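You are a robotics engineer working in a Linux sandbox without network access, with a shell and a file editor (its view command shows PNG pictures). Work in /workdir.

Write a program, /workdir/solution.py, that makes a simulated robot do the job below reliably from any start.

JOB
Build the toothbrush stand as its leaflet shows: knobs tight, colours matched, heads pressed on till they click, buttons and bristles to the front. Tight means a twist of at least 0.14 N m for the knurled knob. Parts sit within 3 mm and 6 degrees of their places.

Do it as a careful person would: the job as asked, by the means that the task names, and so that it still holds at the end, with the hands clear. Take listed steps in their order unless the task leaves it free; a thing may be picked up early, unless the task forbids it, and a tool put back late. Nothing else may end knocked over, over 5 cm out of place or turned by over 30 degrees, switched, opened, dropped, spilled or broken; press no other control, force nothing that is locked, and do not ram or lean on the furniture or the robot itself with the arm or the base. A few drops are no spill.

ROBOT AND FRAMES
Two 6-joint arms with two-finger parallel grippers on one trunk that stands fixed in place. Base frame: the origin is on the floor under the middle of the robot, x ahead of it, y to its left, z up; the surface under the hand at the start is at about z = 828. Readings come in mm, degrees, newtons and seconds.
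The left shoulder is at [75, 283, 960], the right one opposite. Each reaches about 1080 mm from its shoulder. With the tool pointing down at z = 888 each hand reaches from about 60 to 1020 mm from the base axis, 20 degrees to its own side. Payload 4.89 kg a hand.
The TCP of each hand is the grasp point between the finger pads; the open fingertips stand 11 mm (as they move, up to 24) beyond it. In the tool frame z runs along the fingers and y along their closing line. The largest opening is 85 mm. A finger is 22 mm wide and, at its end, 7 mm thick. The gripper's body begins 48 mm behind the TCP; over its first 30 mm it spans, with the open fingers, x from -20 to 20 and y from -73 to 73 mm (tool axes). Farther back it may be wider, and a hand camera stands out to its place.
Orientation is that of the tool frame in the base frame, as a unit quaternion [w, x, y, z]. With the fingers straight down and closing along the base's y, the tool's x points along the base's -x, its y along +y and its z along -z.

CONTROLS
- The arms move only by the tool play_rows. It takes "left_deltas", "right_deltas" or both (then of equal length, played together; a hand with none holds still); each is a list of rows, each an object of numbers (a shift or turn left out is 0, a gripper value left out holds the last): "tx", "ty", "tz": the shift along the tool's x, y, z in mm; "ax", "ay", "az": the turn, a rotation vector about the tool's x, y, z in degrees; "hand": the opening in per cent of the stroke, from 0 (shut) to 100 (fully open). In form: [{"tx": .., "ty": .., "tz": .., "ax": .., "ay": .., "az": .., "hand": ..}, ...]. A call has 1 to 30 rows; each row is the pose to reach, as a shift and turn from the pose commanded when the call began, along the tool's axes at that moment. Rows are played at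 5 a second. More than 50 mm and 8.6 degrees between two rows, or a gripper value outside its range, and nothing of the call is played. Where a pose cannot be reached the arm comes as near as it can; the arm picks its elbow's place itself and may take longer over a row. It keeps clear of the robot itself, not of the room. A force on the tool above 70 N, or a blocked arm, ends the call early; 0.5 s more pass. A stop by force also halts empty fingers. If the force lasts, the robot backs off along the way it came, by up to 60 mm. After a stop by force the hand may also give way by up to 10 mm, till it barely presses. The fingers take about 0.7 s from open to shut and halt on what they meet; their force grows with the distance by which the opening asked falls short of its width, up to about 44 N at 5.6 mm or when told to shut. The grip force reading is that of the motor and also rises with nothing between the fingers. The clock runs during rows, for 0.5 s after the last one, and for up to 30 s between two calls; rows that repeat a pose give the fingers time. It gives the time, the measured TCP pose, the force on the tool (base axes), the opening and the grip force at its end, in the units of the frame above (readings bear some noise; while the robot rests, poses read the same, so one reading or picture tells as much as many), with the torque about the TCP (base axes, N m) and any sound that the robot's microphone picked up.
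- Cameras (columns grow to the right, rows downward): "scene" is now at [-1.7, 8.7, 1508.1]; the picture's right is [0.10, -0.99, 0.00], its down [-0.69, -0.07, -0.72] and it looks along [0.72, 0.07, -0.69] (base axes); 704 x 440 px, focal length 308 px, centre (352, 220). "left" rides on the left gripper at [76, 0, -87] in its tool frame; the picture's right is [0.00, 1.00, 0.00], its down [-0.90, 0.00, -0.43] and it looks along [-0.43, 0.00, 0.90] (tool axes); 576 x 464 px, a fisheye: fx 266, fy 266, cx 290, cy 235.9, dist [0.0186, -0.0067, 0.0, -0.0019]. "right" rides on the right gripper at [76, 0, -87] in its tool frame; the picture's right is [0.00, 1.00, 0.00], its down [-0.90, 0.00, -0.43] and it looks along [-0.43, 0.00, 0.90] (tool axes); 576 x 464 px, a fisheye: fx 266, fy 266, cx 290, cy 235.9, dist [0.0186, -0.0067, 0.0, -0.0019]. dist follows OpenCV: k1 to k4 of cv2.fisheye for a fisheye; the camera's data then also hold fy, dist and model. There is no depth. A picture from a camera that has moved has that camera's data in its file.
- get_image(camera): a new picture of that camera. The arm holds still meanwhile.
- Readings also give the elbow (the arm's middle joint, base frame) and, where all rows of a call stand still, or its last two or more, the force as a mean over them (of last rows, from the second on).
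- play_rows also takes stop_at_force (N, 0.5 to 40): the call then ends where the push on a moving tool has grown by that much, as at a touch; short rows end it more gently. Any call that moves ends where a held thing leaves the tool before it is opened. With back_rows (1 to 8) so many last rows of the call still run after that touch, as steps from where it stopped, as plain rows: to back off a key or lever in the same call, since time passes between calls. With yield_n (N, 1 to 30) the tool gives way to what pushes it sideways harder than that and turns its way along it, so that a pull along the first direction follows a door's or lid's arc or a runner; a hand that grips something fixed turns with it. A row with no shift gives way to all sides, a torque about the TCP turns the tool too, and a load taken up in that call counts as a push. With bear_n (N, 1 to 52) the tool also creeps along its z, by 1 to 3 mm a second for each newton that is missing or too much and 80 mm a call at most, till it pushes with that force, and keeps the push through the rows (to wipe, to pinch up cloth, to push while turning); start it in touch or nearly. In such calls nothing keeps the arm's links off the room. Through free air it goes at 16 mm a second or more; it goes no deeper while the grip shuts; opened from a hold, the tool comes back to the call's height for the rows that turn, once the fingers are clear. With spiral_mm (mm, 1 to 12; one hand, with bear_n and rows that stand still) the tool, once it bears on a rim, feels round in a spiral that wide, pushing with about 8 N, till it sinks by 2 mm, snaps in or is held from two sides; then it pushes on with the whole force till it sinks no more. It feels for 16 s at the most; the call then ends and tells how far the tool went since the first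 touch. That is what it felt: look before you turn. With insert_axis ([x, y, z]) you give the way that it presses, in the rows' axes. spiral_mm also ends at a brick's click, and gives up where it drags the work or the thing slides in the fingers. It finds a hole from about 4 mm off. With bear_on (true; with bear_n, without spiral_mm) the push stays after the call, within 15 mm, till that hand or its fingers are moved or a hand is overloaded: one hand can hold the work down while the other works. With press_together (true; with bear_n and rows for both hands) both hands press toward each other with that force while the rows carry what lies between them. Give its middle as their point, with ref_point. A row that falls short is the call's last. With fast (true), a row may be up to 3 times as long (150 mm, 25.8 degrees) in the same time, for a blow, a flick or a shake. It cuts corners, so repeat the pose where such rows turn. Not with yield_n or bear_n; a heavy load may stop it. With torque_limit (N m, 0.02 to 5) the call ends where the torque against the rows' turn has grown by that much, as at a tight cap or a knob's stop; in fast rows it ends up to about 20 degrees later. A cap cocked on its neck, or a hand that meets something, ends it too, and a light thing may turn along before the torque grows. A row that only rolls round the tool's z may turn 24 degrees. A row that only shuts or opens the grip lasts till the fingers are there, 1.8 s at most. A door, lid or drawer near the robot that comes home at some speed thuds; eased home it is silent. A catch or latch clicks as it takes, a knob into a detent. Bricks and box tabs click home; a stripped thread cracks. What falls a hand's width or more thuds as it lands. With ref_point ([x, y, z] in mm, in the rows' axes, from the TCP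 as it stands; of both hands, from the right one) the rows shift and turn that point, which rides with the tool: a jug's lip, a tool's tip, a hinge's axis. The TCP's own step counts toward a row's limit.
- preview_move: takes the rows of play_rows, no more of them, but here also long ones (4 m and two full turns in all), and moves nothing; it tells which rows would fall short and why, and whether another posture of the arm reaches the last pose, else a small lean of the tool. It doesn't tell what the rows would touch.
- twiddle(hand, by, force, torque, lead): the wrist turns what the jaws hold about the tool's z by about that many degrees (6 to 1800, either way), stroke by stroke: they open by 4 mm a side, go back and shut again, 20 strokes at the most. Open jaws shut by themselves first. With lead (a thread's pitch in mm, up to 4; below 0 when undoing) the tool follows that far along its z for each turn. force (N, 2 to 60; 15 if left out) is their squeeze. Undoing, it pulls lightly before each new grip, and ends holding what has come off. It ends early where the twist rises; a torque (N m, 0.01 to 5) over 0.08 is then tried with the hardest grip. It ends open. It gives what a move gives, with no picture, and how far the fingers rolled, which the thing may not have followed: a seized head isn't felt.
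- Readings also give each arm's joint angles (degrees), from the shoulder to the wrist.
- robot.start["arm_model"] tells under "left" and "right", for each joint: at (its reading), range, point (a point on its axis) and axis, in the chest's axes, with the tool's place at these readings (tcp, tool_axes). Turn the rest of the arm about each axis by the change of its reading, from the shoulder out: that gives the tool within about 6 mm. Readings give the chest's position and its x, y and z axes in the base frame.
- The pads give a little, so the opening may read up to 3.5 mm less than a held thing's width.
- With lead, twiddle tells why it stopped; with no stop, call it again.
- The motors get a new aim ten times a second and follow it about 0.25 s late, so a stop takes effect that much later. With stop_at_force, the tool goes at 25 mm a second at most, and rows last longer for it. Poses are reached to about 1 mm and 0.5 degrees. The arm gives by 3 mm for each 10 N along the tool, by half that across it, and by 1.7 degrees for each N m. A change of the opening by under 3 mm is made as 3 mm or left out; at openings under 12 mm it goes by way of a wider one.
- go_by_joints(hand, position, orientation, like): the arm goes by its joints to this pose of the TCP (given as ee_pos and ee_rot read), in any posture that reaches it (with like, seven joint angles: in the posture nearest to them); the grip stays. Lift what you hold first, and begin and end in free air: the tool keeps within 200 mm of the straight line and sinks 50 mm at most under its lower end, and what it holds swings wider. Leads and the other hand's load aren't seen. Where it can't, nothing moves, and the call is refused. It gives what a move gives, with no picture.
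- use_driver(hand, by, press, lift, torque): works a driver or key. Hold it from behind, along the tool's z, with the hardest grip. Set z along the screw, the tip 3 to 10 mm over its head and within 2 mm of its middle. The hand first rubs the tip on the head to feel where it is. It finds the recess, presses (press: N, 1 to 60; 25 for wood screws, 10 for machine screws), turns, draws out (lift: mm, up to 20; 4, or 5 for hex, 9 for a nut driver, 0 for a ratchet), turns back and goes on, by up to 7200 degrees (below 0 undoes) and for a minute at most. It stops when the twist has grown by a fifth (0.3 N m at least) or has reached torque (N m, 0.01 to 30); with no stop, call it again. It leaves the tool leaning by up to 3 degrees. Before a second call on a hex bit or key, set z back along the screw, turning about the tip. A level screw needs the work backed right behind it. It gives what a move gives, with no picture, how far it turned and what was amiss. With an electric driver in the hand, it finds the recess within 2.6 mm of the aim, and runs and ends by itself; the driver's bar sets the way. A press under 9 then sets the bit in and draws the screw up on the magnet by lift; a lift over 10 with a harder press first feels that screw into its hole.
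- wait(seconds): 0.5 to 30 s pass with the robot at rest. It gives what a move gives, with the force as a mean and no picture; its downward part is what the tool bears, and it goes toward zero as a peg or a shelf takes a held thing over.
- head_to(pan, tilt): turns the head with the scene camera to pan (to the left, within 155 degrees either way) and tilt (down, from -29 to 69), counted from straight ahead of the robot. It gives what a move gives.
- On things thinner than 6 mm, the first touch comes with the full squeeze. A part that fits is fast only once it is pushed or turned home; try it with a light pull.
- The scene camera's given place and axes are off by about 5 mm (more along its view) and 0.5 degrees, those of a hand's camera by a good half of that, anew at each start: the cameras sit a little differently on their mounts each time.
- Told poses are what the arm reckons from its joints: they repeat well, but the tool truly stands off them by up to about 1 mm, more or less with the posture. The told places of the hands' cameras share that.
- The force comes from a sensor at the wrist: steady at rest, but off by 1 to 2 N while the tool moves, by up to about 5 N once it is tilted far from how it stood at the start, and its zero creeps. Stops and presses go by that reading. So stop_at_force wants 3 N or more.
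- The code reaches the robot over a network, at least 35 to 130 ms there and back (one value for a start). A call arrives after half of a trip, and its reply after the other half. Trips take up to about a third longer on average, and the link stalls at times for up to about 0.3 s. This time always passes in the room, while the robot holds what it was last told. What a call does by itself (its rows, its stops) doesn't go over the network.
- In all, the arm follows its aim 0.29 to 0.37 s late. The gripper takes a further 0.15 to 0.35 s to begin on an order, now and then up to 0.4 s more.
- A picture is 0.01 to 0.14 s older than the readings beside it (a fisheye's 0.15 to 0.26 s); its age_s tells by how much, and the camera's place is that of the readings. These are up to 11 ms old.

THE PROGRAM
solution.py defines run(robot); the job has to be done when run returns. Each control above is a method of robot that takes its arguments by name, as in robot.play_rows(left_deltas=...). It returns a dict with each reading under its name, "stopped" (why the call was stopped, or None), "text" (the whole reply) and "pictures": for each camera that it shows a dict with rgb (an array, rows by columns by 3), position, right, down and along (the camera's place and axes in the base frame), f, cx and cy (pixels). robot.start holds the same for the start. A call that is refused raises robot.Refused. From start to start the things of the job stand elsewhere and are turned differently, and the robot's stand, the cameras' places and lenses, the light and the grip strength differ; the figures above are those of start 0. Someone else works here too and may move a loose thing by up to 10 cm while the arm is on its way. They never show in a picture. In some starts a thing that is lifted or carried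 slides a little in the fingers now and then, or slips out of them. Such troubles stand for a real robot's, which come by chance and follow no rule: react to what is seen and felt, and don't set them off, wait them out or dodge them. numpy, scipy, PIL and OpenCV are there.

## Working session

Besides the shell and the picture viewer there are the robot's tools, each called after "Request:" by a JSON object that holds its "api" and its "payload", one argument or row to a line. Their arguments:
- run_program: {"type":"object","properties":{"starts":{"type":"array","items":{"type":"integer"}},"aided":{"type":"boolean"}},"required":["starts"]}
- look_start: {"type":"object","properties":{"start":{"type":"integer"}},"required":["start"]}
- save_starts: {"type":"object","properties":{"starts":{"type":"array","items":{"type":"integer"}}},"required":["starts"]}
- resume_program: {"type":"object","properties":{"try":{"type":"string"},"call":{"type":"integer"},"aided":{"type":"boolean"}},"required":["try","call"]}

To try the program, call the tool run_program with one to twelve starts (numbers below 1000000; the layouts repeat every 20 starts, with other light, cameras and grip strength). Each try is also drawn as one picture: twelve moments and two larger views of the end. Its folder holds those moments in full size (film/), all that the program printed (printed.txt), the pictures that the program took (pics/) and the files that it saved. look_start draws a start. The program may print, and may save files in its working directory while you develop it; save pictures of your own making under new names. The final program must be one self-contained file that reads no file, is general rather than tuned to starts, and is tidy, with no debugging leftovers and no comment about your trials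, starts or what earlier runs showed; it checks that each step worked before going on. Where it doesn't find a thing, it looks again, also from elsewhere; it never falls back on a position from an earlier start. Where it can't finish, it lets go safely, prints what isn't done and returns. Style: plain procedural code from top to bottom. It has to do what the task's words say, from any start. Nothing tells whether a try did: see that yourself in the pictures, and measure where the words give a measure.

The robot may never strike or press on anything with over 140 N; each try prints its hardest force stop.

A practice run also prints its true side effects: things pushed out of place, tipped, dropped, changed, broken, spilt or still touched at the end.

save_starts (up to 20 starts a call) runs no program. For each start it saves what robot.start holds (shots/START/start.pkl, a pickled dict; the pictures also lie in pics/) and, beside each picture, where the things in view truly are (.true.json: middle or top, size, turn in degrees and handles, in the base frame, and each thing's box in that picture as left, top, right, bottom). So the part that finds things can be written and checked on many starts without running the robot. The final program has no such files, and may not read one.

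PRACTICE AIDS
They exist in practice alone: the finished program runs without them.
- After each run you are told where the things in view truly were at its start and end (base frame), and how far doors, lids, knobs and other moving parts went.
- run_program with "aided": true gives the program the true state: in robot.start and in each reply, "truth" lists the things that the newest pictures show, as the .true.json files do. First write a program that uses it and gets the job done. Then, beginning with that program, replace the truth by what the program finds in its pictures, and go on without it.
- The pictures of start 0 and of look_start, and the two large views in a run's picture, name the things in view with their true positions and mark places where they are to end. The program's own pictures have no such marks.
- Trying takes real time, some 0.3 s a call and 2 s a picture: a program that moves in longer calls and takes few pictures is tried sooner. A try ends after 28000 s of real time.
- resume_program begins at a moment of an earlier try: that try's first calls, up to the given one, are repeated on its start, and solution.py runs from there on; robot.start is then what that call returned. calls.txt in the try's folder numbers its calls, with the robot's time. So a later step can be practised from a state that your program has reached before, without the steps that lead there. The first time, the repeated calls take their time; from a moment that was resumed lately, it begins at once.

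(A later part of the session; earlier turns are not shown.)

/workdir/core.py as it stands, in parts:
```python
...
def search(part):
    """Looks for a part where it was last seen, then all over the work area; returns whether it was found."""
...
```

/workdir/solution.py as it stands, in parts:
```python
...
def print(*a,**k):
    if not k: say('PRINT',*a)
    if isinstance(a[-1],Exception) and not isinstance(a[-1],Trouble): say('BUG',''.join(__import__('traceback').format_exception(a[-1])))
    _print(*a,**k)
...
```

View /workdir/v/a.png

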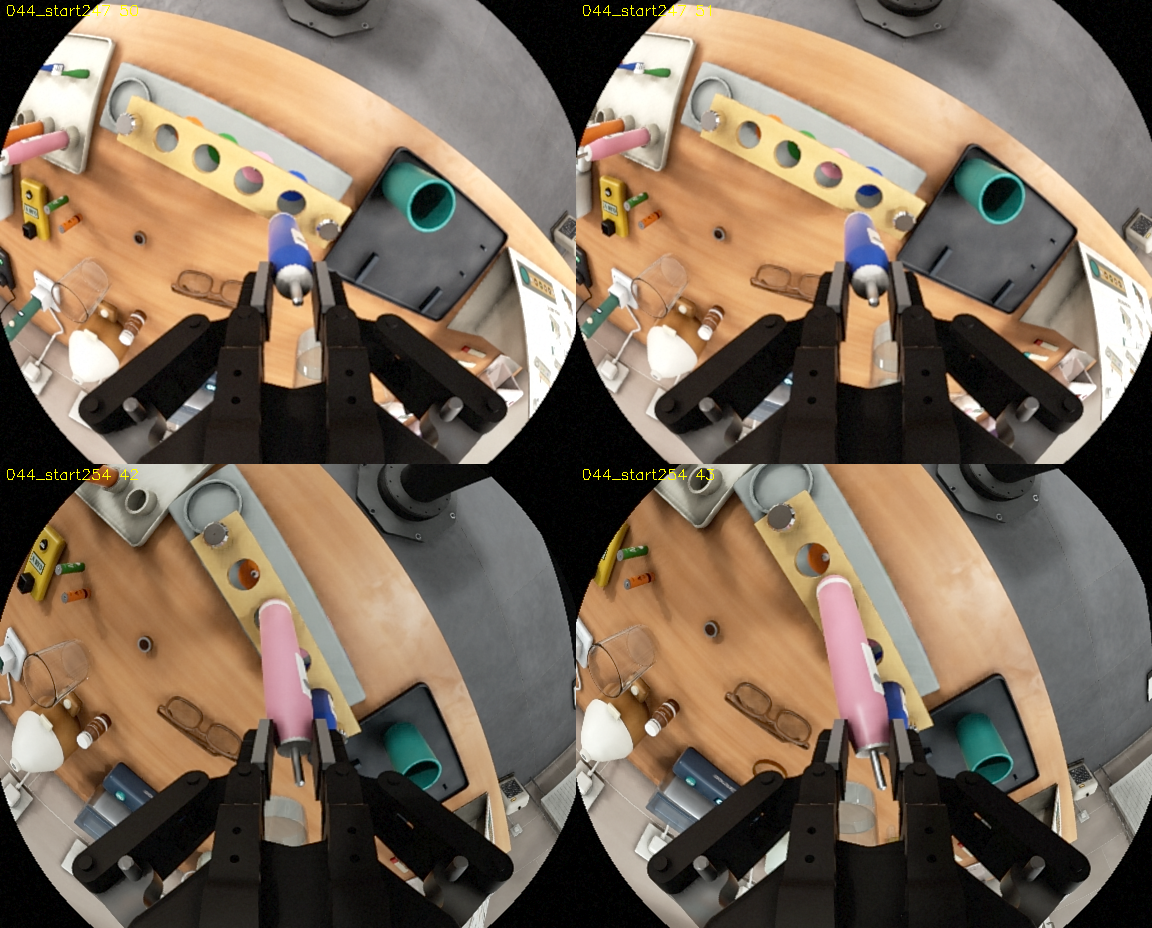

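```bash
cd /workdir; cat > t_z.py <<'E'
import re,glob,sys,numpy as np,collections
N=collections.Counter(); S=collections.defaultdict(list); Dr=collections.defaultdict(list)
nom={'handle':108,'head':56,'spacer':47,'beaker':73,'knob':27,'plate':22.5}
for f in sorted(glob.glob('runs/0[2-4]?_start*/out.txt')):
    L=open(f).read().split('\n')
    if not any('INSTALL beaker' in l for l in L) or len(L)<150: continue
    run=f.split('/')[1]; N['runs']+=1; kind=None; first=False
    for l in L:
        m=re.search(r'INSTALL (?:\w+ )?(handle|head|spacer|beaker|knob|plate)',l)
        if m: kind=m.group(1)
        if ' took True' in l: first=True; N[kind]+=1; op0=float(l.split('op=')[1])
        m=re.search(r' grip \[(.*?)\] err \[(.*?)\] yaw \S+ lean (\S+)/(\S+)',l)
        if m and first:
            first=False; g=np.array(eval(m.group(1))); e=np.array(eval(m.group(2)))
            s=np.linalg.norm(g)+e[2]-nom[kind]
            if s>5 or float(m.group(4))>4: S[kind].append(f"{run[:3]}/{run[9:]}:{s:.0f}mm,{m.group(4)}deg,e{np.linalg.norm(e):.0f}")
        if 'PRINT Mishap' in l and ('held thing left' in l or 'slipped out' in l): Dr[kind].append(run[:3]+'/'+run[9:])
print(N)
for k in nom: print(k,'slides',S[k],'\n   drops',Dr[k])
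E
python3 t_z.py
```

```text
Counter({'handle': 332, 'head': 321, 'spacer': 179, 'knob': 158, 'plate': 95, 'beaker': 90, 'runs': 81})
handle slides ['022/90:34mm,0deg,e31', '032/151:31mm,0deg,e1', '032/151:17mm,0deg,e1', '040/224:26mm,0deg,e0', '043/233:26mm,0deg,e1', '043/242:6mm,0deg,e2', '044/247:33mm,12deg,e12', '044/248:7mm,1deg,e2', '044/254:32mm,26deg,e37'] 
   drops ['022/90', '023/95']
head slides ['027/118:-1mm,5deg,e3', '030/140:-4mm,6deg,e6', '044/250:-3mm,5deg,e3'] 
   drops []
spacer slides ['026/110:-2mm,180deg,e1', '026/111:100mm,0deg,e341', '030/150:12mm,1deg,e2', '040/225:8mm,1deg,e3', '040/229:22mm,1deg,e2'] 
   drops ['040/228']
beaker slides [] 
   drops ['043/239', '043/241']
knob slides ['028/122:-1mm,87deg,e1'] 
   drops []
plate slides ['022/88:28mm,6deg,e1', '023/99:29mm,1deg,e1', '025/104:53mm,0deg,e1', '027/118:29mm,0deg,e1', '029/128:0mm,9deg,e2', '030/139:36mm,90deg,e6', '030/139:0mm,175deg,e1', '030/140:0mm,175deg,e1', '030/143:4mm,180deg,e1', '030/150:16mm,91deg,e10', '030/150:28mm,8deg,e1', '030/151:29mm,1deg,e1', '030/152:25mm,83deg,e21', '030/152:51mm,0deg,e2', '032/201:29mm,0deg,e1', '032/209:28mm,0deg,e0', '040/224:29mm,0deg,e1', '043/239:28mm,1deg,e1', '044/244:28mm,0deg,e1', '044/250:6mm,0deg,e1', '044/253:27mm,0deg,e1'] 
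   drops ['022/88', '025/104', '027/118', '029/128', '030/140', '030/143', '030/150', '030/151', '030/151', '030/152', '032/201', '032/209', '040/225', '044/250', '044/253']
```

```bash
cd /workdir; cat > t_z.py <<'E'
import re,glob,sys,numpy as np,collections
S=collections.defaultdict(list)
for f in sorted(glob.glob('runs/0[2-4]?_start*/out.txt')):
    if f<'runs/026': continue
    kind=None
    for l in open(f):
        m=re.search(r'INSTALL (?:\w+ )?(handle|head|spacer|beaker|knob|plate)',l)
        if m: kind=m.group(1)
        m=re.search(r' grip \[(.*?)\] err \[(.*?)\].* (\S+)\((\d+)\) v(\d+)',l)
        if m: S[kind].append((float(m.group(3)),int(m.group(4)),round(float(np.linalg.norm(eval(m.group(2))))),f.split('/')[1][:3]+'/'+f.split('/')[1][9:],int(m.group(5))))
for k,v in S.items():
    a=np.array([x[0] for x in v]); print(k,len(v),np.percentile(a,[1,5,25,50,90]).round(2)); print('  low',sorted(v)[:9]); print('  bad',[x for x in sorted(v) if x[2]>3][:12])
E
python3 t_z.py
```

```text
spacer 221 [0.31 0.56 0.83 0.88 0.97]
  low [(0.0, 0, 36, '030/154', 29), (0.27, 10, 341, '026/111', 148), (0.28, 11, 22, '030/151', 29), (0.42, 16, 2, '038/7', 31), (0.46, 17, 2, '039/7', 31), (0.47, 19, 2, '037/10', 37), (0.49, 21, 1, '044/250', 36), (0.5, 20, 1, '038/10', 36), (0.53, 20, 339, '026/111', 149)]
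  bad [(0.0, 0, 36, '030/154', 29), (0.27, 10, 341, '026/111', 148), (0.28, 11, 22, '030/151', 29), (0.53, 20, 339, '026/111', 149), (0.88, 35, 4, '044/249', 28), (0.97, 35, 4, '043/235', 31)]
beaker 70 [0.62 0.8  0.9  0.95 1.  ]
  low [(0.56, 25, 1, '043/242', 76), (0.64, 29, 1, '040/222', 71), (0.76, 32, 2, '028/122', 204), (0.78, 31, 1, '040/225', 79), (0.82, 32, 2, '043/238', 80), (0.82, 33, 1, '029/137', 64), (0.83, 39, 1, '040/224', 73), (0.85, 33, 1, '029/145', 64), (0.85, 33, 2, '043/238', 81)]
  bad []
plate 241 [0.   0.   0.1  0.62 0.88]
  low [(0.0, 0, 2, '030/139', 34), (0.0, 0, 3, '030/139', 35), (0.0, 0, 3, '030/139', 38), (0.0, 0, 3, '030/150', 43), (0.0, 0, 3, '030/150', 44), (0.0, 0, 3, '030/150', 45), (0.0, 0, 3, '030/150', 46), (0.0, 0, 3, '030/150', 47), (0.0, 0, 3, '030/150', 49)]
  bad [(0.0, 0, 6, '030/139', 33), (0.0, 0, 7, '030/139', 47), (0.0, 0, 10, '030/150', 41), (0.0, 0, 12, '030/154', 36), (0.0, 0, 13, '030/144', 34), (0.0, 0, 19, '030/141', 33), (0.0, 0, 20, '030/142', 36), (0.0, 0, 20, '030/142', 40), (0.0, 0, 20, '030/142', 45), (0.0, 0, 20, '030/142', 46), (0.0, 0, 21, '030/142', 39), (0.03, 3, 21, '030/142', 48)]
knob 133 [0.17 0.89 1.   1.   1.  ]
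  low [(0.0, 0, 1, '043/240', 55), (0.0, 0, 1, '043/240', 56), (0.53, 10, 1, '028/122', 54), (0.53, 10, 1, '044/245', 40), (0.58, 11, 3, '028/122', 55), (0.89, 17, 1, '029/138', 37), (0.89, 17, 1, '029/145', 37), (0.89, 17, 1, '040/230', 42), (0.89, 17, 2, '043/238', 44)]
  bad []
handle 250 [0.31 0.48 0.6  0.66 0.76]
  low [(0.16, 14, 38, '044/254', 43), (0.18, 16, 37, '044/254', 42), (0.3, 31, 14, '044/247', 51), (0.32, 33, 12, '044/247', 50), (0.37, 29, 3, '029/127', 39), (0.39, 35, 3, '040/228', 50), (0.41, 35, 4, '028/125', 95), (0.43, 39, 1, '029/129', 49), (0.44, 45, 3, '044/254', 39)]
  bad [(0.16, 14, 38, '044/254', 43), (0.18, 16, 37, '044/254', 42), (0.3, 31, 14, '044/247', 51), (0.32, 33, 12, '044/247', 50), (0.41, 35, 4, '028/125', 95), (0.49, 45, 10, '040/223', 55), (0.51, 46, 13, '043/234', 46), (0.52, 42, 4, '029/128', 51), (0.54, 56, 5, '040/224', 44), (0.58, 60, 9, '040/224', 45), (0.61, 61, 6, '044/244', 54), (0.62, 61, 5, '044/244', 55)]
head 245 [0.44 0.56 0.65 0.74 0.88]
  low [(0.4, 22, 2, '043/237', 69), (0.4, 23, 3, '027/118', 115), (0.4, 23, 6, '030/140', 267), (0.49, 23, 3, '044/245', 62), (0.5, 28, 1, '040/225', 68), (0.51, 29, 1, '029/145', 54), (0.52, 28, 1, '029/145', 55), (0.52, 29, 2, '029/126', 60), (0.54, 30, 2, '044/245', 57)]
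  bad [(0.4, 23, 6, '030/140', 267), (0.67, 38, 4, '027/118', 126), (0.7, 40, 4, '043/238', 77), (0.71, 39, 4, '030/140', 199), (0.79, 45, 4, '043/238', 71), (0.81, 46, 5, '029/138', 64), (0.84, 48, 4, '029/138', 60), (0.93, 52, 4, '029/137', 51)]
```

```bash
cd /workdir && wc -l src/*.py && cat src/a_head.py && cat src/c_move.py
```

```text
   140 src/a_head.py
    94 src/b_arm.py
   172 src/c_move.py
   343 src/d_see.py
   140 src/e_world.py
   287 src/f_find.py
   158 src/g_survey.py
   201 src/h_plan.py
   511 src/i_handle.py
    74 src/j_main.py
    30 src/z_data.py
    32 src/z_drop.py
    27 src/z_jam.py
     1 src/z_none.py
   129 src/z_phys.py
     9 src/z_res.py
  2348 total
"""Builds the toothbrush stand: spacers, rack plate, knobs, handles, heads, beaker.

Lengths are in mm, angles in degrees, forces in N. A pose is [x, y, z, yaw, tilt]: the tool
points down, is tilted about its closing line (towards its camera's side) and then yawed.
"""
import itertools
import re

import cv2
import numpy as np
from scipy.ndimage import maximum_filter1d
from scipy.optimize import least_squares
from scipy.spatial.transform import Rotation

# The kit. Places on the base run along it from the middle of its four discs.
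BASE_THICK = 22.5
DISCS = (-67.5, -22.5, 22.5, 67.5)
DISC_RADIUS = 18.5
RODS = (-106.0, 106.0)
ROD_HEIGHT = 74.5
RING = 159.0
PLATE_HOLE = 14.2
TRAY_FLOOR = 4.0
TRAY_HALF = (130.0, 100.0)
TRAY_RIM = 18.0
BARE_DEPTH = 265.0  # from the counter's edge; other things stand behind that
LEAFLET_LEAN = 33.0
LABEL_HALF_ANGLE = 20.0
BUTTON_AT, BUTTON_RADIUS = (0.0, -13.5, 92.0), 3.2
BRUSH_AT, BRUSH_SIZE = (0.0, 1.5, 61.0), (6.3, 12.5)
SIZE = {  # radius and height
    "spacer": (7.5, 55.0), "knob": (11.0, 18.0), "beaker": (28.0, 85.0),
    "handle": (13.0, 150.0), "head": (6.8, 68.0), "plate": (24.0, 8.0),
}
PROFILE = {  # heights and radii of the coloured bodies
    "handle": ((0, 13.0), (108, 13.0), (129, 9.6)),
    "head": ((0, 6.5), (14, 7.0), (30, 4.9), (42, 3.5), (50, 3.1)),
    "beaker": ((0, 28.0), (85, 28.0)),
}
SEAT = {  # how high a part's foot is set above the base, and how far above that it meets its rod, hole or ring
    "spacer": (0.0, 74.5), "plate": (55.0, 19.5), "knob": (68.5, 6.0),
    "handle": (0.0, 63.0), "head": (143.0, 7.0), "beaker": (0.0, 5.0),
}
GRASP = {  # the height at which a part is taken, how far beyond the TCP that lies, and its width there
    "spacer": (42.0, 5.0, 16.0), "plate": (10.0, 12.5, 48.0), "knob": (12.0, 15.0, 22.0),
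    "handle": (103.0, 5.0, 26.0), "head": (55.0, 1.0, 13.0), "beaker": (68.0, 5.0, 56.0),
}
WEB_GRASP = (2.5, 24.5, 17.0)  # the same for the plate, taken with a finger in each of its middle holes
FALLEN_GRASPS = {  # the heights at which a lying part may be taken, the best first
    "spacer": (42, 30, 52, 13, 3), "knob": (17, 9, 1), "handle": (103, 80, 55, 30, 8),
    "head": (19,), "beaker": (68, 45, 17, 82, 3),
}
TRAVEL = {"head": 13.0, "knob": 5.5}  # how much farther a seated part is pressed or screwed
HOLDERS = {"handle": (17.5, 22.0), "head": (2.5, 16.0)}  # radius and height of what holds them in their tray
COLOURS = ("blue", "pink", "green", "orange")
HUES = {  # middle hue, its tolerance, least saturation, and how far glare may shift the hue
    "blue": (225, 25, 0.40, 0), "pink": (340, 24, 0.16, -22), "green": (112, 40, 0.28, 0),
    "orange": (20, 14, 0.70, 10), "teal": (174, 18, 0.35, 0), "bristle": (200, 13, 0.35, 0),
    "bamboo": (42, 10, 0.33, 12), "wood": (25, 10, 0.22, 29), "warm": (35, 19, 0.33, 10),
}

# The robot.
UPPER_ARM, FOREARM, ARM_OFFSET, WRIST, TOOL = 425.0, 392.2, 134.0, 100.0, 242.0
STROKE = 85.0
CARRY_STEP = 20.0
CAMERA = np.array([76.0, 0.0, -87.0])
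SIDE = {"left": 1, "right": -1}
UP = np.array([0.0, 0.0, 1.0])

state = {}


class Trouble(Exception):
    """A step did not work."""


# ---------------------------------------------------------------- geometry

def heading(angle):
    return np.array([np.cos(np.radians(angle)), np.sin(np.radians(angle)), 0.0])


def wrap(angle):
    return (angle + 180.0) % 360.0 - 180.0


def bearing(vector):
    return np.degrees(np.arctan2(vector[1], vector[0]))


def unit(vectors):
    return vectors / (np.linalg.norm(vectors, axis=-1, keepdims=True) + 1e-9)


def yaw_axes(yaw):
    return np.stack([heading(yaw), heading(yaw + 90), UP], 1)


def lying_axes(direction):
    return np.stack([heading(direction + 90), UP, heading(direction)], 1)


def tool_axes(pose):
    c, s = np.cos(np.radians(pose[4])), np.sin(np.radians(pose[4]))
    return yaw_axes(pose[3]) @ np.array([[-c, 0, -s], [0, 1, 0], [s, 0, -c]])


def make_pose(point, yaw, tilt=0.0):
    return np.array([point[0], point[1], point[2], yaw, tilt], float)


def raised(pose, height):
    return pose + np.array([0, 0, height, 0, 0])


def upright(part):
    return part["axes"][2, 2] > 0.95


def middle_of(part):
    return part["at"] + part["axes"][:, 2] * SIZE[part["kind"]][1] / 2


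def turn_over(part):
    part.update(at=2 * middle_of(part) - part["at"], axes=part["axes"] * (1, -1, -1))


def yaw_of(part):
    return bearing(part["axes"][:, 0])


def name_of(part):
    return " ".join(filter(None, (part.get("colour"), part["kind"])))


def on_base(along, height=0.0, across=0.0):
    """A point given in the frame of the stand's base; across is positive towards its back."""
    base = state["base"]
    return base["at"] + yaw_axes(base["yaw"]) @ np.array([along, across, height])


# ---------------------------------------------------------------- moving

def call(name, **arguments):
    try:
        state["reply"] = getattr(state["robot"], name)(**arguments)
    except state["robot"].Refused as refusal:
        raise Trouble("the robot refused: %s" % refusal)
    if re.search("heard:.*(snap|click)", state["reply"]["text"]):
        state["clicked"] = True
    return state["reply"]


def measured(hand):
    """The TCP's place and the tool's axes, as last read."""
    reply = state["reply"]
    w, x, y, z = reply[hand + "_ee_rot"]
    return np.array(reply[hand + "_ee_pos"], float), Rotation.from_quat([x, y, z, w]).as_matrix()


def pose_of(hand):
    place, axes = measured(hand)
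    joints = state["reply"][hand + "_joint angles"]
    rough = (joints[6] - joints[0]) * SIDE[hand]
    yaw = rough + wrap(np.degrees(np.arctan2(-axes[0, 1], axes[1, 1])) - rough)
    return make_pose(place, yaw, np.degrees(np.arctan2(-axes[:, 2] @ heading(yaw), -axes[2, 2])))


def opening_of(hand):
    return float(np.clip(state["reply"][hand + "_opening"], 0, STROKE))


def force_on(hand):
    return np.array(state["reply"][hand + "_contact_force"], float)


def make_row(shift, turn=(0, 0, 0)):
    return dict(zip(("tx", "ty", "tz", "ax", "ay", "az"), map(float, np.r_[shift, turn])))


def play(hand, rows, **options):
    return call("play_rows", **{hand + "_deltas": rows}, **options)


def play_poses(hand, poses, opening=None, **options):
    """Plays the poses as rows; returns why the arm was stopped, or None."""
    for first in range(0, len(poses), 30):
        place, axes = measured(hand)
        rows = [make_row(axes.T @ (pose[:3] - place),
                         Rotation.from_matrix(axes.T @ tool_axes(pose)).as_rotvec(degrees=True))
                for pose in poses[first:first + 30]]
        if opening is not None:
            rows[0]["hand"] = 100 * opening / STROKE
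        if play(hand, rows, **options)["stopped"]:
            return state["reply"]["stopped"]
    return None


def spaced(waypoints, step, turn=8.0):
    """Poses along the waypoints, at most a step or a turn apart."""
    waypoints = np.array(waypoints)
    legs = np.diff(waypoints, axis=0)
    lengths = np.maximum(np.linalg.norm(legs[:, :3], axis=1) / step, np.linalg.norm(legs[:, 3:], axis=1) / turn)
    poses = []
    for start, leg, length in zip(waypoints, legs, lengths):
        count = int(np.ceil(length))
        poses += [start + leg * k / count for k in range(1, count + 1)]
    return poses or [waypoints[-1]]


def glide(hand, waypoints, opening=None, step=35.0, **options):
    """Moves through the waypoints and comes to rest."""
    start = pose_of(hand)
    poses = [start] + spaced([start] + list(waypoints), step)
    if len(poses) > 3:
        poses[1:-1] = [0.7 * poses[0] + 0.3 * poses[1]] + poses[1:-1] + [0.3 * poses[-2] + 0.7 * poses[-1]]
    stopped = play_poses(hand, poses[1:] + poses[-1:], opening, **options)
    if stopped:
        raise Trouble("the %s hand was stopped: %s" % (hand, stopped))


def shift(hand, by, step=5.0, **options):
    """Shifts the tool in a straight line; returns why it was stopped, or None."""
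    by = measured(hand)[1].T @ np.asarray(by, float)
    count = int(np.clip(np.ceil(np.linalg.norm(by) / step), 1, 29))
    rows = [make_row(by * k / count) for k in range(1, count + 1)]
    return play(hand, rows + rows[-1:], **options)["stopped"]


def set_opening(hand, opening):
    """Opens or shuts the fingers; returns the opening reached."""
    play(hand, [{"hand": 100 * opening / STROKE}] * 2)
    return opening_of(hand)


def carried(hand):
    """Balls that cover what the hand holds."""
    return np.concatenate([np.zeros((0, 4))] + [load_shape(part) for part in state["parts"] if part.get("held") == hand])


def within_reach(hand, pose, spare=15.0):
    """The pose, drawn in towards the shoulder as far as the arm's reach asks."""
    pose = pose.copy()
    inward = state["shoulder"][hand][:2] - pose[:2]
    for _ in range(30):
        if arm_shape(hand, pose)[0] >= spare:
            break
        pose[:2] += 10 * inward / np.linalg.norm(inward)
    return pose


def low_ways(hand, start, goal, balls, blocks):
    """Ways on which a load stays low and over flat ground, so that a fall does little harm; the best comes first."""
    blocks = np.r_[blocks, [block((state["edge"] + BARE_DEPTH + 100, 0, state["table"]), (100, 900, 60))]]
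    tracks, ways = [[goal]], []
    for lane in (start[0], goal[0], *(state["edge"] + np.arange(50, 236, 30))):
        tracks.append([np.r_[lane, start[1:]], np.r_[lane, goal[1:]], goal])
    for track in tracks:
        poses = np.array([start] + spaced([start] + track, CARRY_STEP))
        poses[:, 2] = lowest = min(start[2], goal[2])
        poses[[0, -1], 2] = start[2], goal[2]
        for pose in poses[1:-1]:
            while pose[2] < lowest + 220:
                lacking = 22 - clearance(hand, pose, balls, blocks)[1]
                if lacking <= 0:
                    break
                pose[2] += max(6, lacking)
        heights = np.minimum(np.maximum.accumulate(poses[:, 2]), np.maximum.accumulate(poses[::-1, 2])[::-1])
        poses[:, 2] = maximum_filter1d(heights, 3)
        uneven = room_at(poses[:, :3] * (1, 1, 0) + UP * state["table"], blocks) < 18
        risk = poses[:, 2] - lowest + 30 + 2 * np.maximum(state["edge"] + 80 - poses[:, 0], 0) + 100 * uneven
        ways.append((risk.sum(), list(poses) + [goal]))
    return [way for _, way in sorted(ways, key=lambda way: way[0])]


def travel(hand, goal, opening=None):
    """Goes to the goal by a way that keeps arm, gripper and load clear of everything known."""
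    start, blocks = pose_of(hand), obstacles()
    load = carried(hand)
    balls = np.r_[gripper_shape(opening_of(hand)), load]
    if opening is not None and abs(opening - opening_of(hand)) > 3:
        balls = np.r_[balls, gripper_shape(opening)]
    ends = [clearance(hand, pose, balls, blocks) for pose in (start, goal)]
    if ends[1][0] < -12:
        raise Trouble("the %s hand cannot reach there" % hand)
    least_spare = min(0.0, ends[0][0], ends[1][0]) - 1
    ways, detours = low_ways(hand, start, goal, balls, blocks) if len(load) else [[goal]], []
    margin, step = (16.0, CARRY_STEP) if len(load) else (25.0, 45.0)
    for height in max(start[2], goal[2]) + np.array([0, 25, 50, 80, 120, 160, 220]):
        above = [within_reach(hand, raised(pose, height - pose[2]), 3) for pose in (start, goal)]
        middle = (above[0] + above[1]) / 2
        middle[:2] += 0.2 * (state["shoulder"][hand][:2] * (1, 0) - middle[:2])
        ways.append(above + [goal])
        (detours if len(load) else ways).append([above[0], middle, above[1], goal])  # it may leave the counter
        detours.append([above[0], *(np.array(above) * (1, 1, 1, 1, 0)), above[1], goal])  # it turns untilted
    best = (-np.inf, None)
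    for way in ways + detours:
        worst = np.inf
        for pose in spaced([start] + way, 16, 8):
            spare, gap = clearance(hand, pose, balls, blocks)
            wanted = min([margin] + [end[1] + 0.15 * np.linalg.norm(pose[:3] - at[:3])
                                     for end, at in zip(ends, (start, goal))])
            worst = min(worst, gap - wanted, -100 if spare < least_spare else np.inf)
            if worst <= best[0]:
                break
        if worst > best[0]:
            best = (worst, way)
        if best[0] > -1:
            break
    if best[0] < -18:
        raise Trouble("no clear way for the %s hand" % hand)
    glide(hand, best[1], opening, step)
```

```bash
cd /workdir && cat src/i_handle.py
```

```text
# ---------------------------------------------------------------- taking and placing

NUDGES = [np.zeros(3)] * 2 + [radius * heading(angle + first) for radius, first in ((1.6, 0), (3.0, 30))
                              for angle in (180, 0, 60, -120, -60, 120)]
GRIP_PLAY = {  # how far a part may well sit off in the fingers: ahead, aside, up, and turned about those
    "spacer": (0.7, 0.7, 3, 0, 0, 0), "knob": (0.7, 0.7, 3, 0, 0, 0), "plate": (4, 3, 2, 0.5, 4, 2),
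    "handle": (1.5, 1.5, 3, 0.5, 1.5, 0), "head": (1, 1.5, 2, 0.5, 0.5, 0), "beaker": (3, 1.5, 2, 0.5, 2, 0),
}
SEAT_PLAY = {  # the same on the stand
    "spacer": (0.7, 0.7, 1.2, 0, 0, 0), "knob": (0.5, 0.5, 4, 0, 0, 0), "plate": (4, 4, 4, 2, 2, 2),
    "handle": (0.4, 0.4, 4, 1, 1, 0), "head": (1.5, 1.5, 3, 0.3, 0.3, 0), "beaker": (3, 3, 3, 6, 6, 0),
}
SLIDES = {"spacer": 35, "handle": 60, "beaker": 25}  # how far these may slide down and still be held
SLIDE_PLAY = (0.1, 0.5, 3, 0.2, 0.3, 0)
SEATED_WITHIN = {"spacer": 40.0, "plate": 5.0, "handle": 5.0, "knob": 2.8, "head": 3.0, "beaker": 2.5}


def holds(part):
    """Whether the fingers, told to shut, still have the part between them; a handle or head may hang by its thin end."""
    return opening_of(part["held"]) > (2.5 if part["kind"] in HOLDERS else grasp_of(part)[2] - 4.5)


def in_hand(part):
    """Notes and returns where the held part's foot now is."""
    place, axes = measured(part["held"])
    part["at"], part["axes"] = place + axes @ part["grip"][0], axes @ part["grip"][1]
    return part["at"]


def look_for_beaker(hand, beaker):
    """Looks for the beaker from higher up, where the fingers do not hide it."""
    lift(hand, 80)
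    beaker["lost"] = not find_upright(look_around(hand, beaker["at"], SEARCH_LOOKS[:2]), beaker, beaker["at"], 105)
    if beaker["lost"]:
        search(beaker)


def look_again(hand, part):
    """Looks at a part from just above, and at the beaker if it is near; returns whether the way down is as planned."""
    views, before = [look(hand)], part["at"]
    if not find_upright(views, part, before, 25, (before[2] - floor_under(before),)):
        raise Trouble("the %s is not where it was" % name_of(part))
    moved = np.linalg.norm(part["at"] - before)
    if moved > 6 and part["kind"] == "head":
        part["fallen"] = True
        raise Trouble("the %s has been moved, and may have been turned" % name_of(part))
    for beaker in parts_of("beaker", placed=False, lost=False):
        before = beaker["at"]
        if beaker is part or not upright(beaker) or np.linalg.norm(before - part["at"]) > 220:
            continue
        if not find_upright(views, beaker, before, 105) and not part.get("looked round"):
            part["looked round"] = True
            look_for_beaker(hand, beaker)
            return False
        moved = max(moved, np.linalg.norm(beaker["at"] - before))
    return moved < 6


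def take(hand, part, pose, fresh):
    """Grips the part, after one more look unless it was just seen. Returns False if it has to be planned anew."""
    use(hand)
    height, before = clear_height(part, pose), part["at"]
    above = raised(pose, height)
    if not fresh and part["kind"] == "head" and pose[4] > 5:  # from straight above it would hide itself
        above = within_reach(hand, make_pose(above, pose[3]), 3)
    travel(hand, above, wide(part))
    if not fresh and not look_again(hand, part):
        return False
    pose = pose + np.r_[part["at"] - before, 0, 0]
    part.setdefault("tried", []).append(pose)
    if abs(above[4] - pose[4]) > 1:
        glide(hand, [raised(pose, height)])
    entry = pose - np.r_[12 * tool_axes(pose)[:, 2], 0, 0] if by_web(part) else raised(pose, height - 14)
    glide(hand, [entry, pose], step=14, stop_at_force=10)
    if not -3.6 < set_opening(hand, 0) - grasp_of(part)[2] < 4:
        part.setdefault("missed", []).append(middle_of(part))
        raise Trouble("the fingers missed the %s" % name_of(part))
    offset, axes = grip_at(part, *measured(hand))
    squared = Rotation.align_vectors([axes[:, 2] * (1, 0, 1)], [axes[:, 2]])[0].as_matrix()
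    part.update(held=hand, grip=(offset * (1, 0, 1), squared @ axes))  # the pads centre and square it
    return True


def lift(hand, height):
    glide(hand, [within_reach(hand, raised(pose_of(hand), height), 0)], step=15 if len(carried(hand)) else 25)


def sideways_lean(hand):
    return np.degrees(np.arcsin(measured(hand)[1][2, 1]))


def rock(hand, part, by, rise):
    """Leans the hand sideways about the foot of the part in its fingers, and raises it."""
    move = np.array([UP * rise, heading(pose_of(hand)[3]) * by]) @ measured(hand)[1]
    count, pivot = int(abs(by) / 8) + 1, part["grip"][0] + 9 * part["grip"][1][:, 2]
    if play(hand, [make_row(*move * k / count) for k in range(1, count + 1)], ref_point=pivot.tolist())["stopped"]:
        raise Trouble("the %s hand was stopped while rocking the %s" % (hand, name_of(part)))


def rock_out(hand, part):
    """Pulls at a wedged part and rocks it from side to side, with a new grip for each stroke, till it is free."""
    for way in (1, -1) * 10:
        rise = 7.0
        rock(hand, part, 0, rise)
        for _ in range(14):
            loose, far_enough = np.linalg.norm(force_on(hand)) < 7, way * sideways_lean(hand) > 24
            if loose and rise > 24:
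                return
            if far_enough and not loose:
                break
            more = np.clip(0.4 * (force_on(hand)[2] + 20), -3, 8)
            rock(hand, part, 0 if far_enough else 7 * way, more)
            rise += more
        rock(hand, part, -9 * way, -8)
        set_opening(hand, 30)
        rock(hand, part, 0, 8 - rise)
        set_opening(hand, 0)
    raise Trouble("the %s is stuck" % name_of(part))


def work_loose(part):
    """Gets a gripped part off the tray's rim, while the other hand holds the tray down."""
    hand, helper, foot = part["held"], other(part["held"]), part["at"]
    part["fallen"] = True
    state["busy"] = [post(foot, 35, 80), post(foot + UP * 80, 100, 400)]
    try:
        pose = pressing_pose(helper, foot)
        travel(helper, raised(pose, 40), 0)
        glide(helper, [raised(pose, 8), raised(pose, -10)])
        for _ in range(5):
            shift(helper, -UP * np.clip(0.3 * (48 - force_on(helper)[2]), -8, 8))
        rock_out(hand, part)
    except Trouble:
        part["held"] = False
        set_opening(hand, 45)
        raise
    finally:
        rock(hand, part, -sideways_lean(hand), 25)
        lift(helper, 70)
        park(helper)
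        state["busy"] = []


def measure_grip(view, part):
    """Measures how the part sits in the fingers, if the view shows it; a long part may have slid down in them."""
    hand, kind = part["held"], part["kind"]
    at, axes, frame = in_hand(part), part["axes"], yaw_axes(pose_of(hand)[3])
    if kind in SLIDES:
        slid = [fit_outline([view], outline_of(part), at - slide * axes[:, 2], axes, SLIDE_PLAY, (4, 2), frame)
                for slide in range(0, SLIDES[kind], 5)]
        best = max(slid, key=lambda fit: fit[3])
        if best[3] > slid[0][3] + 4:
            at = at + axes[:, 2] * (best[0][2] - at[2])
    at, axes, share, _ = fit_outline([view], outline_of(part), at, axes, GRIP_PLAY[kind], (5, 2.5, 1.5), frame)
    if share > 0.25:
        part.update(at=at, axes=axes)
        part["grip"] = grip_at(part, *measured(hand))


def poise(part, foot, yaw, yaws):
    """Brings the held part upright, its foot to the point, turned to whichever yaw allowed is nearest."""
    hand, plate = part["held"], part["kind"] == "plate"
    if yaws is not None:
        yaw = min(tool_yaws(part["grip"], yaws), key=lambda option: abs(option - yaw), default=yaw)
    glide(hand, [pose_for(part["grip"], foot, yaw)], step=20)
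    for _ in range(3):
        miss, twist = foot - in_hand(part), plate * (yaw - pose_of(hand)[3])
        if np.hypot(miss[0], miss[1]) + 1.85 * abs(twist) < (0.85 if plate else 0.65):
            break
        if plate:
            glide(hand, [pose_of(hand) + np.r_[miss, twist, 0]])
        else:
            shift(hand, miss)


def feel_down(part, level, force):
    """Lowers the held part till it touches; returns how far above the level its foot then is."""
    shift(part["held"], UP * (level - in_hand(part)[2]), stop_at_force=force)
    if not holds(part):
        raise Trouble("the %s slipped out" % name_of(part))
    return in_hand(part)[2] - level


def hover(part, yaw):
    """Carries the held part to just above its place, finding the stand anew if need be; returns a view from there."""
    hand, kind = part["held"], part["kind"]
    for again in (False, True):
        if again:
            locate_stand(hand)
        foot, entry, _, _ = seat_target(part)
        pose = pose_for(part["grip"], foot + UP * (entry + 12), yaw)
        if by_web(part):  # the plate is held beside the discs, so as not to hide them
            pose[:3] += 20 * heading(yaw)
        elif kind == "plate":
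            pose[:3] -= 70 * heading(yaw + 90) * np.sign(heading(yaw + 90)[0])
        travel(hand, pose)
        view = look(hand)
        if follow_stand([view]) or kind == "beaker":  # the beaker hides most of the stand
            break
    return view


def aim(view, part):
    """Measures the held part in the view; returns where its foot is to go."""
    measure_grip(view, part)
    foot = seat_target(part)[0]
    if part["kind"] == "head":
        handle = parts_of("handle", colour=part["colour"])[0]
        at, axes, share, _ = fit_outline([view], outline_of(handle), seat_target(handle)[0], np.eye(3),
                                         (1.5, 1.5, 0, 0.7, 0.7, 0), (5, 2.5, 1.5))
        if share > 0.3:
            foot = at + axes[:, 2] * SEAT["head"][0]
    return foot


def insert(part, yaw):
    """Carries the held part to the stand and lowers it into its place, feeling for the way in."""
    hand, kind = part["held"], part["kind"]
    foot = aim(hover(part, yaw), part)
    _, entry, yaws, _ = seat_target(part)
    if kind == "plate":
        glide(hand, [pose_for(part["grip"], foot + UP * (entry + 12), yaw)])
    for attempt, nudge in enumerate(NUDGES):
        if attempt == 1 and kind != "plate":
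            view = look(hand)
            follow_stand([view])
            foot = aim(view, part)
        poise(part, foot + UP * (entry + 3) + yaw_axes(yaw) @ nudge, yaw, yaws)
        if kind == "plate" and not plate_starts(part, foot[2] + entry):
            short = entry
        else:
            short = feel_down(part, foot[2] - 3, 4) - 3
        if 2 < short < entry - 10:  # well in, but rubbing: give way sideways and push harder
            shift(hand, 0.3 * force_on(hand) * (1, 1, 0))
            short = feel_down(part, foot[2] - 3, 9) - 3
        if short < SEATED_WITHIN[kind]:
            return
        lift(hand, entry + 4 - short)
    raise Trouble("the %s does not go into its place" % name_of(part))


def plate_starts(part, level):
    """Lowers the plate a little way onto the rods; returns whether both have entered."""
    hand, lean = part["held"], part["grip"][1][:, 2]
    short = feel_down(part, level - 6, 3)
    measure_grip(look(hand), part)
    return short < 2.5 and np.degrees(np.linalg.norm(part["grip"][1][:, 2] - lean)) < 1.2


def let_go(part):
    """Opens the fingers and lifts them clear of the part."""
    hand = part["held"]
    in_hand(part)
    part["held"] = False
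    set_opening(hand, wide(part))
    lift(hand, clear_height(part, pose_of(hand)))


def set_down(part, target, yaw):
    """Stands or lays the held part on the counter."""
    foot, _, _, lean = target
    travel(part["held"], pose_for(part["grip"], foot + UP * 22, yaw, lean))
    feel_down(part, foot[2] - 14, 4)
    let_go(part)
    part["at"][2] = foot[2]
    part["lost"] = bool(part.get("fallen"))
    if not lean:
        part["axes"] = yaw_axes(yaw_of(part))


def inspect(views, part):
    """Notes whether the views show the part on its seat (placed); it is done if it is also fast there."""
    kind = part["kind"]
    seat, square = seat_target(part)[0] - UP * TRAVEL.get(kind, 0) * part.get("fast", 0), yaw_axes(state["base"]["yaw"])
    reaches = (12, 6, 3, 1.5) if kind == "beaker" else (6, 3, 1.5)
    at, axes, share, _ = fit_outline(views, outline_of(dict(part, axes=square)), seat, square, SEAT_PLAY[kind], reaches)
    there = np.linalg.norm((at - seat)[:2]) < 4 and abs(at[2] - seat[2]) < 5 + TRAVEL.get(kind, 0)
    least = 0.47 if kind in ("spacer", "knob") and not part.get("placed") else 0.3  # a bare rod looks a little like them
    part["placed"] = bool(share > least and there and axes[2, 2] > 0.998)
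    part["done"] = part["placed"] and part.get("fast", kind in ("spacer", "plate", "beaker"))
    if part["placed"]:
        part.update(at=np.r_[at[:2], seat[2]], axes=axes)


def press_head(part):
    """Presses the head, which rests on its shaft, down till it clicks."""
    if not part.get("held"):
        hand, pose, _, _ = plan_for(part, seat_target(part))
        take(hand, part, pose, True)
    hand, state["clicked"] = part["held"], False
    for push in (TRAVEL["head"] + 8, 7, 6, 5, 5, 4, 4):
        shift(hand, -UP * push, step=6)
        if state["clicked"] or force_on(hand)[2] > 50:
            break
    shift(hand, UP * 0.5 * max(force_on(hand)[2], 0), step=8)
    part["fast"] = state["clicked"]


def side_view(along, turn):
    """A view of the handles there, from as near as a hand can get to the side that lies so far round from the front."""
    point, way = on_base(along, 85), state["base"]["yaw"] - 90 + turn
    blocks, balls = obstacles(), gripper_shape(STROKE)
    sides = sorted(itertools.product(range(-60, 61, 15), SIDE),
                   key=lambda side: abs(side[0]) + 35 * (side[1] != state["working"]))
    for (aside, hand), (rise, tilt) in itertools.product(sides, ((45, -25), (58, -15), (45, 0), (60, 15))):
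        ahead = arm_azimuth(hand, point)
        camera = point + 200 * (np.cos(np.radians(rise)) * heading(way + aside) + np.sin(np.radians(rise)) * UP)
        pose = make_pose(camera, ahead + wrap(way + aside + 180 - ahead), tilt)
        pose[:3] -= tool_axes(pose) @ CAMERA
        if min(np.subtract(clearance(hand, pose, balls, blocks), (8, 14))) > 0:
            use(hand)
            travel(hand, pose, STROKE)
            break
    return look(state["working"])


def turn_handle(part):
    """Turns a seated handle to the front, or else halfway: lifted a little or, if its head is on, by that."""
    foot, entry, (front,), _ = seat_target(part)
    rise = 30
    for head in parts_of("head", colour=part["colour"], placed=True):
        part, foot, rise = dict(head, axes=part["axes"], tried=[]), head["at"], 0
    for goal in (front, front + wrap(yaw_of(part) - front) / 2):
        plan = choose_grip(part, [(foot, entry, (goal,), 0)])
        if plan:
            hand, pose, _, yaw = plan
            take(hand, part, pose, True)
            lift(hand, rise)
            poise(part, foot + rise * UP, yaw, (goal,))
            feel_down(part, foot[2] - 3, 4)
            let_go(part)
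            return
    raise Trouble("there is no way to turn the %s" % name_of(part))


def face_front(part):
    """Checks that a handle is on its seat, and turns it till its button faces the front."""
    for _ in range(4):
        view = side_view(part["along"], 0)
        inspect([view], part)
        if not part["placed"]:
            return
        yaw = label_yaw([view], part)
        for turn in (72, 144, -144, -72):
            if yaw is None:
                yaw = label_yaw([side_view(part["along"], turn)], part)
        if yaw is None:
            raise Trouble("the button of the %s is not to be seen" % name_of(part))
        if abs(wrap(yaw - state["base"]["yaw"])) < (4.8 if parts_of("head", colour=part["colour"], placed=True) else 3.3):
            part["done"] = part["fast"] = True
            return
        part["axes"] = yaw_axes(yaw)
        turn_handle(part)


def roll(hand, by, **options):
    count = int(np.ceil(abs(by) / 24))
    return play(hand, [make_row((0, 0, 0), (0, 0, by * k / count)) for k in range(1, count + 1)], **options)


def room_to_turn(knob):
    """The hand that can best turn the knob, the middle of the yaws open to it, and their span."""
    blocks, point = obstacles([knob]), on_base(knob["along"], SEAT["knob"][0] + 28)
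    balls, sweeps = gripper_shape(32), {}
    for hand in state["mount"]:
        yaws = [yaw for yaw in range(-230, 231, 5)
                if min(np.subtract(clearance(hand, make_pose(point, yaw), balls, blocks), (3, 4))) > 0]
        sweeps[hand] = max(np.split(yaws, np.flatnonzero(np.diff(yaws) > 5) + 1), key=len)
    hand = max(sweeps, key=lambda hand: len(sweeps[hand]) + 20 * (hand == state["working"] and len(sweeps[hand]) > 30))
    if len(sweeps[hand]) < 16:
        raise Trouble("there is no room to turn the knob")
    return hand, (sweeps[hand][0] + sweeps[hand][-1]) / 2, min(312.0, np.ptp(sweeps[hand]) - 10)


def tighten(knob):
    """Spins the knob down its rod with long, light strokes, then twists it tight."""
    hand, middle, sweep = room_to_turn(knob)
    if knob.get("held") == hand and abs(pose_of(hand)[4]) < 3 and abs(knob["grip"][0][0]) < 3:
        knob["held"] = False
        set_opening(hand, 32)
    else:
        if knob.get("held"):
            let_go(knob)
        use(hand)
        yaw = np.clip(0, middle - sweep / 2, middle + sweep / 2)
        travel(hand, within_reach(hand, make_pose(on_base(knob["along"], SEAT["knob"][0] + 63), yaw), 0), 32)
        follow_stand([look(hand)])
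        pose = make_pose(on_base(knob["along"], SEAT["knob"][0] + 28), yaw)
        glide(hand, [raised(pose, 22), pose], step=12, stop_at_force=10)
    point, turned, stopped = on_base(knob["along"], SEAT["knob"][0] + 28), 0.0, None
    while turned + sweep < 5.3 * 360 and not stopped:
        roll(hand, pose_of(hand)[3] - middle - sweep / 2)
        glide(hand, [make_pose(point - UP * turned / 360, middle + sweep / 2)])
        if set_opening(hand, 20) < 20.4:
            knob["placed"] = False
            raise Trouble("the knob is not on its rod")
        stopped = roll(hand, sweep, torque_limit=0.1)["stopped"]
        turned += middle + sweep / 2 - pose_of(hand)[3]
        set_opening(hand, 32)
    roll(hand, pose_of(hand)[3] - middle)
    glide(hand, [make_pose(point - UP * turned / 360, middle)])
    for _ in range(3):
        knob["done"] = "torque asked" in call("twiddle", hand=hand, by=900, lead=1.0, torque=0.2)["text"]
        if knob["done"]:
            break
    knob["at"] = on_base(knob["along"], SEAT["knob"][0] - TRAVEL["knob"])
    lift(hand, 45)
    if not knob["done"]:
        raise Trouble("the knob does not get tight")


def plan_for(part, seat):
    """How to take the part: straight to its seat if possible, else to a place from where that will be."""
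    standing = upright(part) or part["kind"] == "plate"
    choices = [standing_targets(part)]
    if not standing:
        choices.append(lying_targets(part))
    elif rim_through(part) is None:
        choices.insert(0, [seat])
    for cramped, targets in itertools.product((False, True), choices):
        part["cramped"] = cramped
        plan = choose_grip(part, targets)
        if plan:
            return plan
    part.setdefault("missed", []).append(middle_of(part))
    raise Trouble("there is no way to take the %s" % name_of(part))


def advance(part, fresh):
    """Takes the part a step on: to a better place for a new grip, or to its seat, where it is made fast."""
    kind, seat = part["kind"], seat_target(part)
    if not part.get("placed"):
        hand, pose, target, yaw = plan_for(part, seat)
        if not take(hand, part, pose, fresh):
            return
        if rim_through(part) is not None:
            work_loose(part)
        lift(hand, 35)
        if target is not seat:
            set_down(part, target, yaw)
            return
        insert(part, yaw)
        in_hand(part)
        part["placed"] = True
    if kind == "knob":
        tighten(part)
        return
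    if kind == "head":
        press_head(part)
    if part.get("held"):
        let_go(part)
    if kind == "handle":
        face_front(part)
    elif kind == "beaker":
        inspect([look(state["working"])] + locate_stand(state["working"]), part)
    else:
        inspect([look(state["working"])], part)
    if not part["done"]:
        raise Trouble("the %s is not seen to be home" % name_of(part))


def recover(part):
    """Frees the hand after a mishap, and finds out where the stand is and whether the part is on it."""
    hand, kind = state["working"], part["kind"]
    call("wait", seconds=1.0)
    seat, entry, _, _ = seat_target(part)
    if part.get("held"):
        in_hand(part)
    near_seat = "at" in part and np.linalg.norm((part["at"] - seat)[:2]) < 60
    if part.get("held") and holds(part) and not part.get("placed"):
        lift(hand, max(25, near_seat * (seat[2] + entry + 12 - part["at"][2])))
        targets = standing_targets(part) + lying_targets(part)
        _, target, yaw = best_placing(hand, part, part["grip"], targets, obstacles(), pose_of(hand)[3])
        if target is not None:
            part["fallen"] = part.get("fallen") or bool(target[3])
            set_down(part, target, yaw)
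            locate_stand(hand)
            return
        feel_down(part, state["table"], 4)
    if kind == "spacer" and near_seat and np.linalg.norm((part["at"] - seat)[:2]) < 4:
        part["placed"] = part.get("placed") or part["at"][2] < seat[2] + entry - 5
    part.update(fallen=bool(part.get("fallen") or part.get("held") or near_seat), held=False, lost=True)
    set_opening(hand, max(wide(part), opening_of(hand)))
    lift(hand, 60)
    if near_seat:
        views = locate_stand(hand)
        if not (kind == "knob" and part.get("placed")):  # the fingers tell better whether a knob is still on
            inspect(views + look_around(hand, seat + UP * SIZE[kind][1] / 2, SEAT_LOOKS), part)
        part["lost"] = not part["placed"]


def install(part, along):
    """Brings a part to its place on the stand and makes it fast; tries again after a mishap."""
    part["along"], mishap, deadline = along, False, state["reply"]["time"] + 700
    for _ in range(12):
        if state["reply"]["time"] > deadline:
            break
        try:
            if mishap:
                recover(part)
            mishap, fresh = False, part["lost"]
            if part.get("done") or (part["lost"] and not search(part)):
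                return
            advance(part, fresh)
        except Exception as trouble:
            print("Mishap:", trouble)
            mishap = True
    if mishap:
        recover(part)
```

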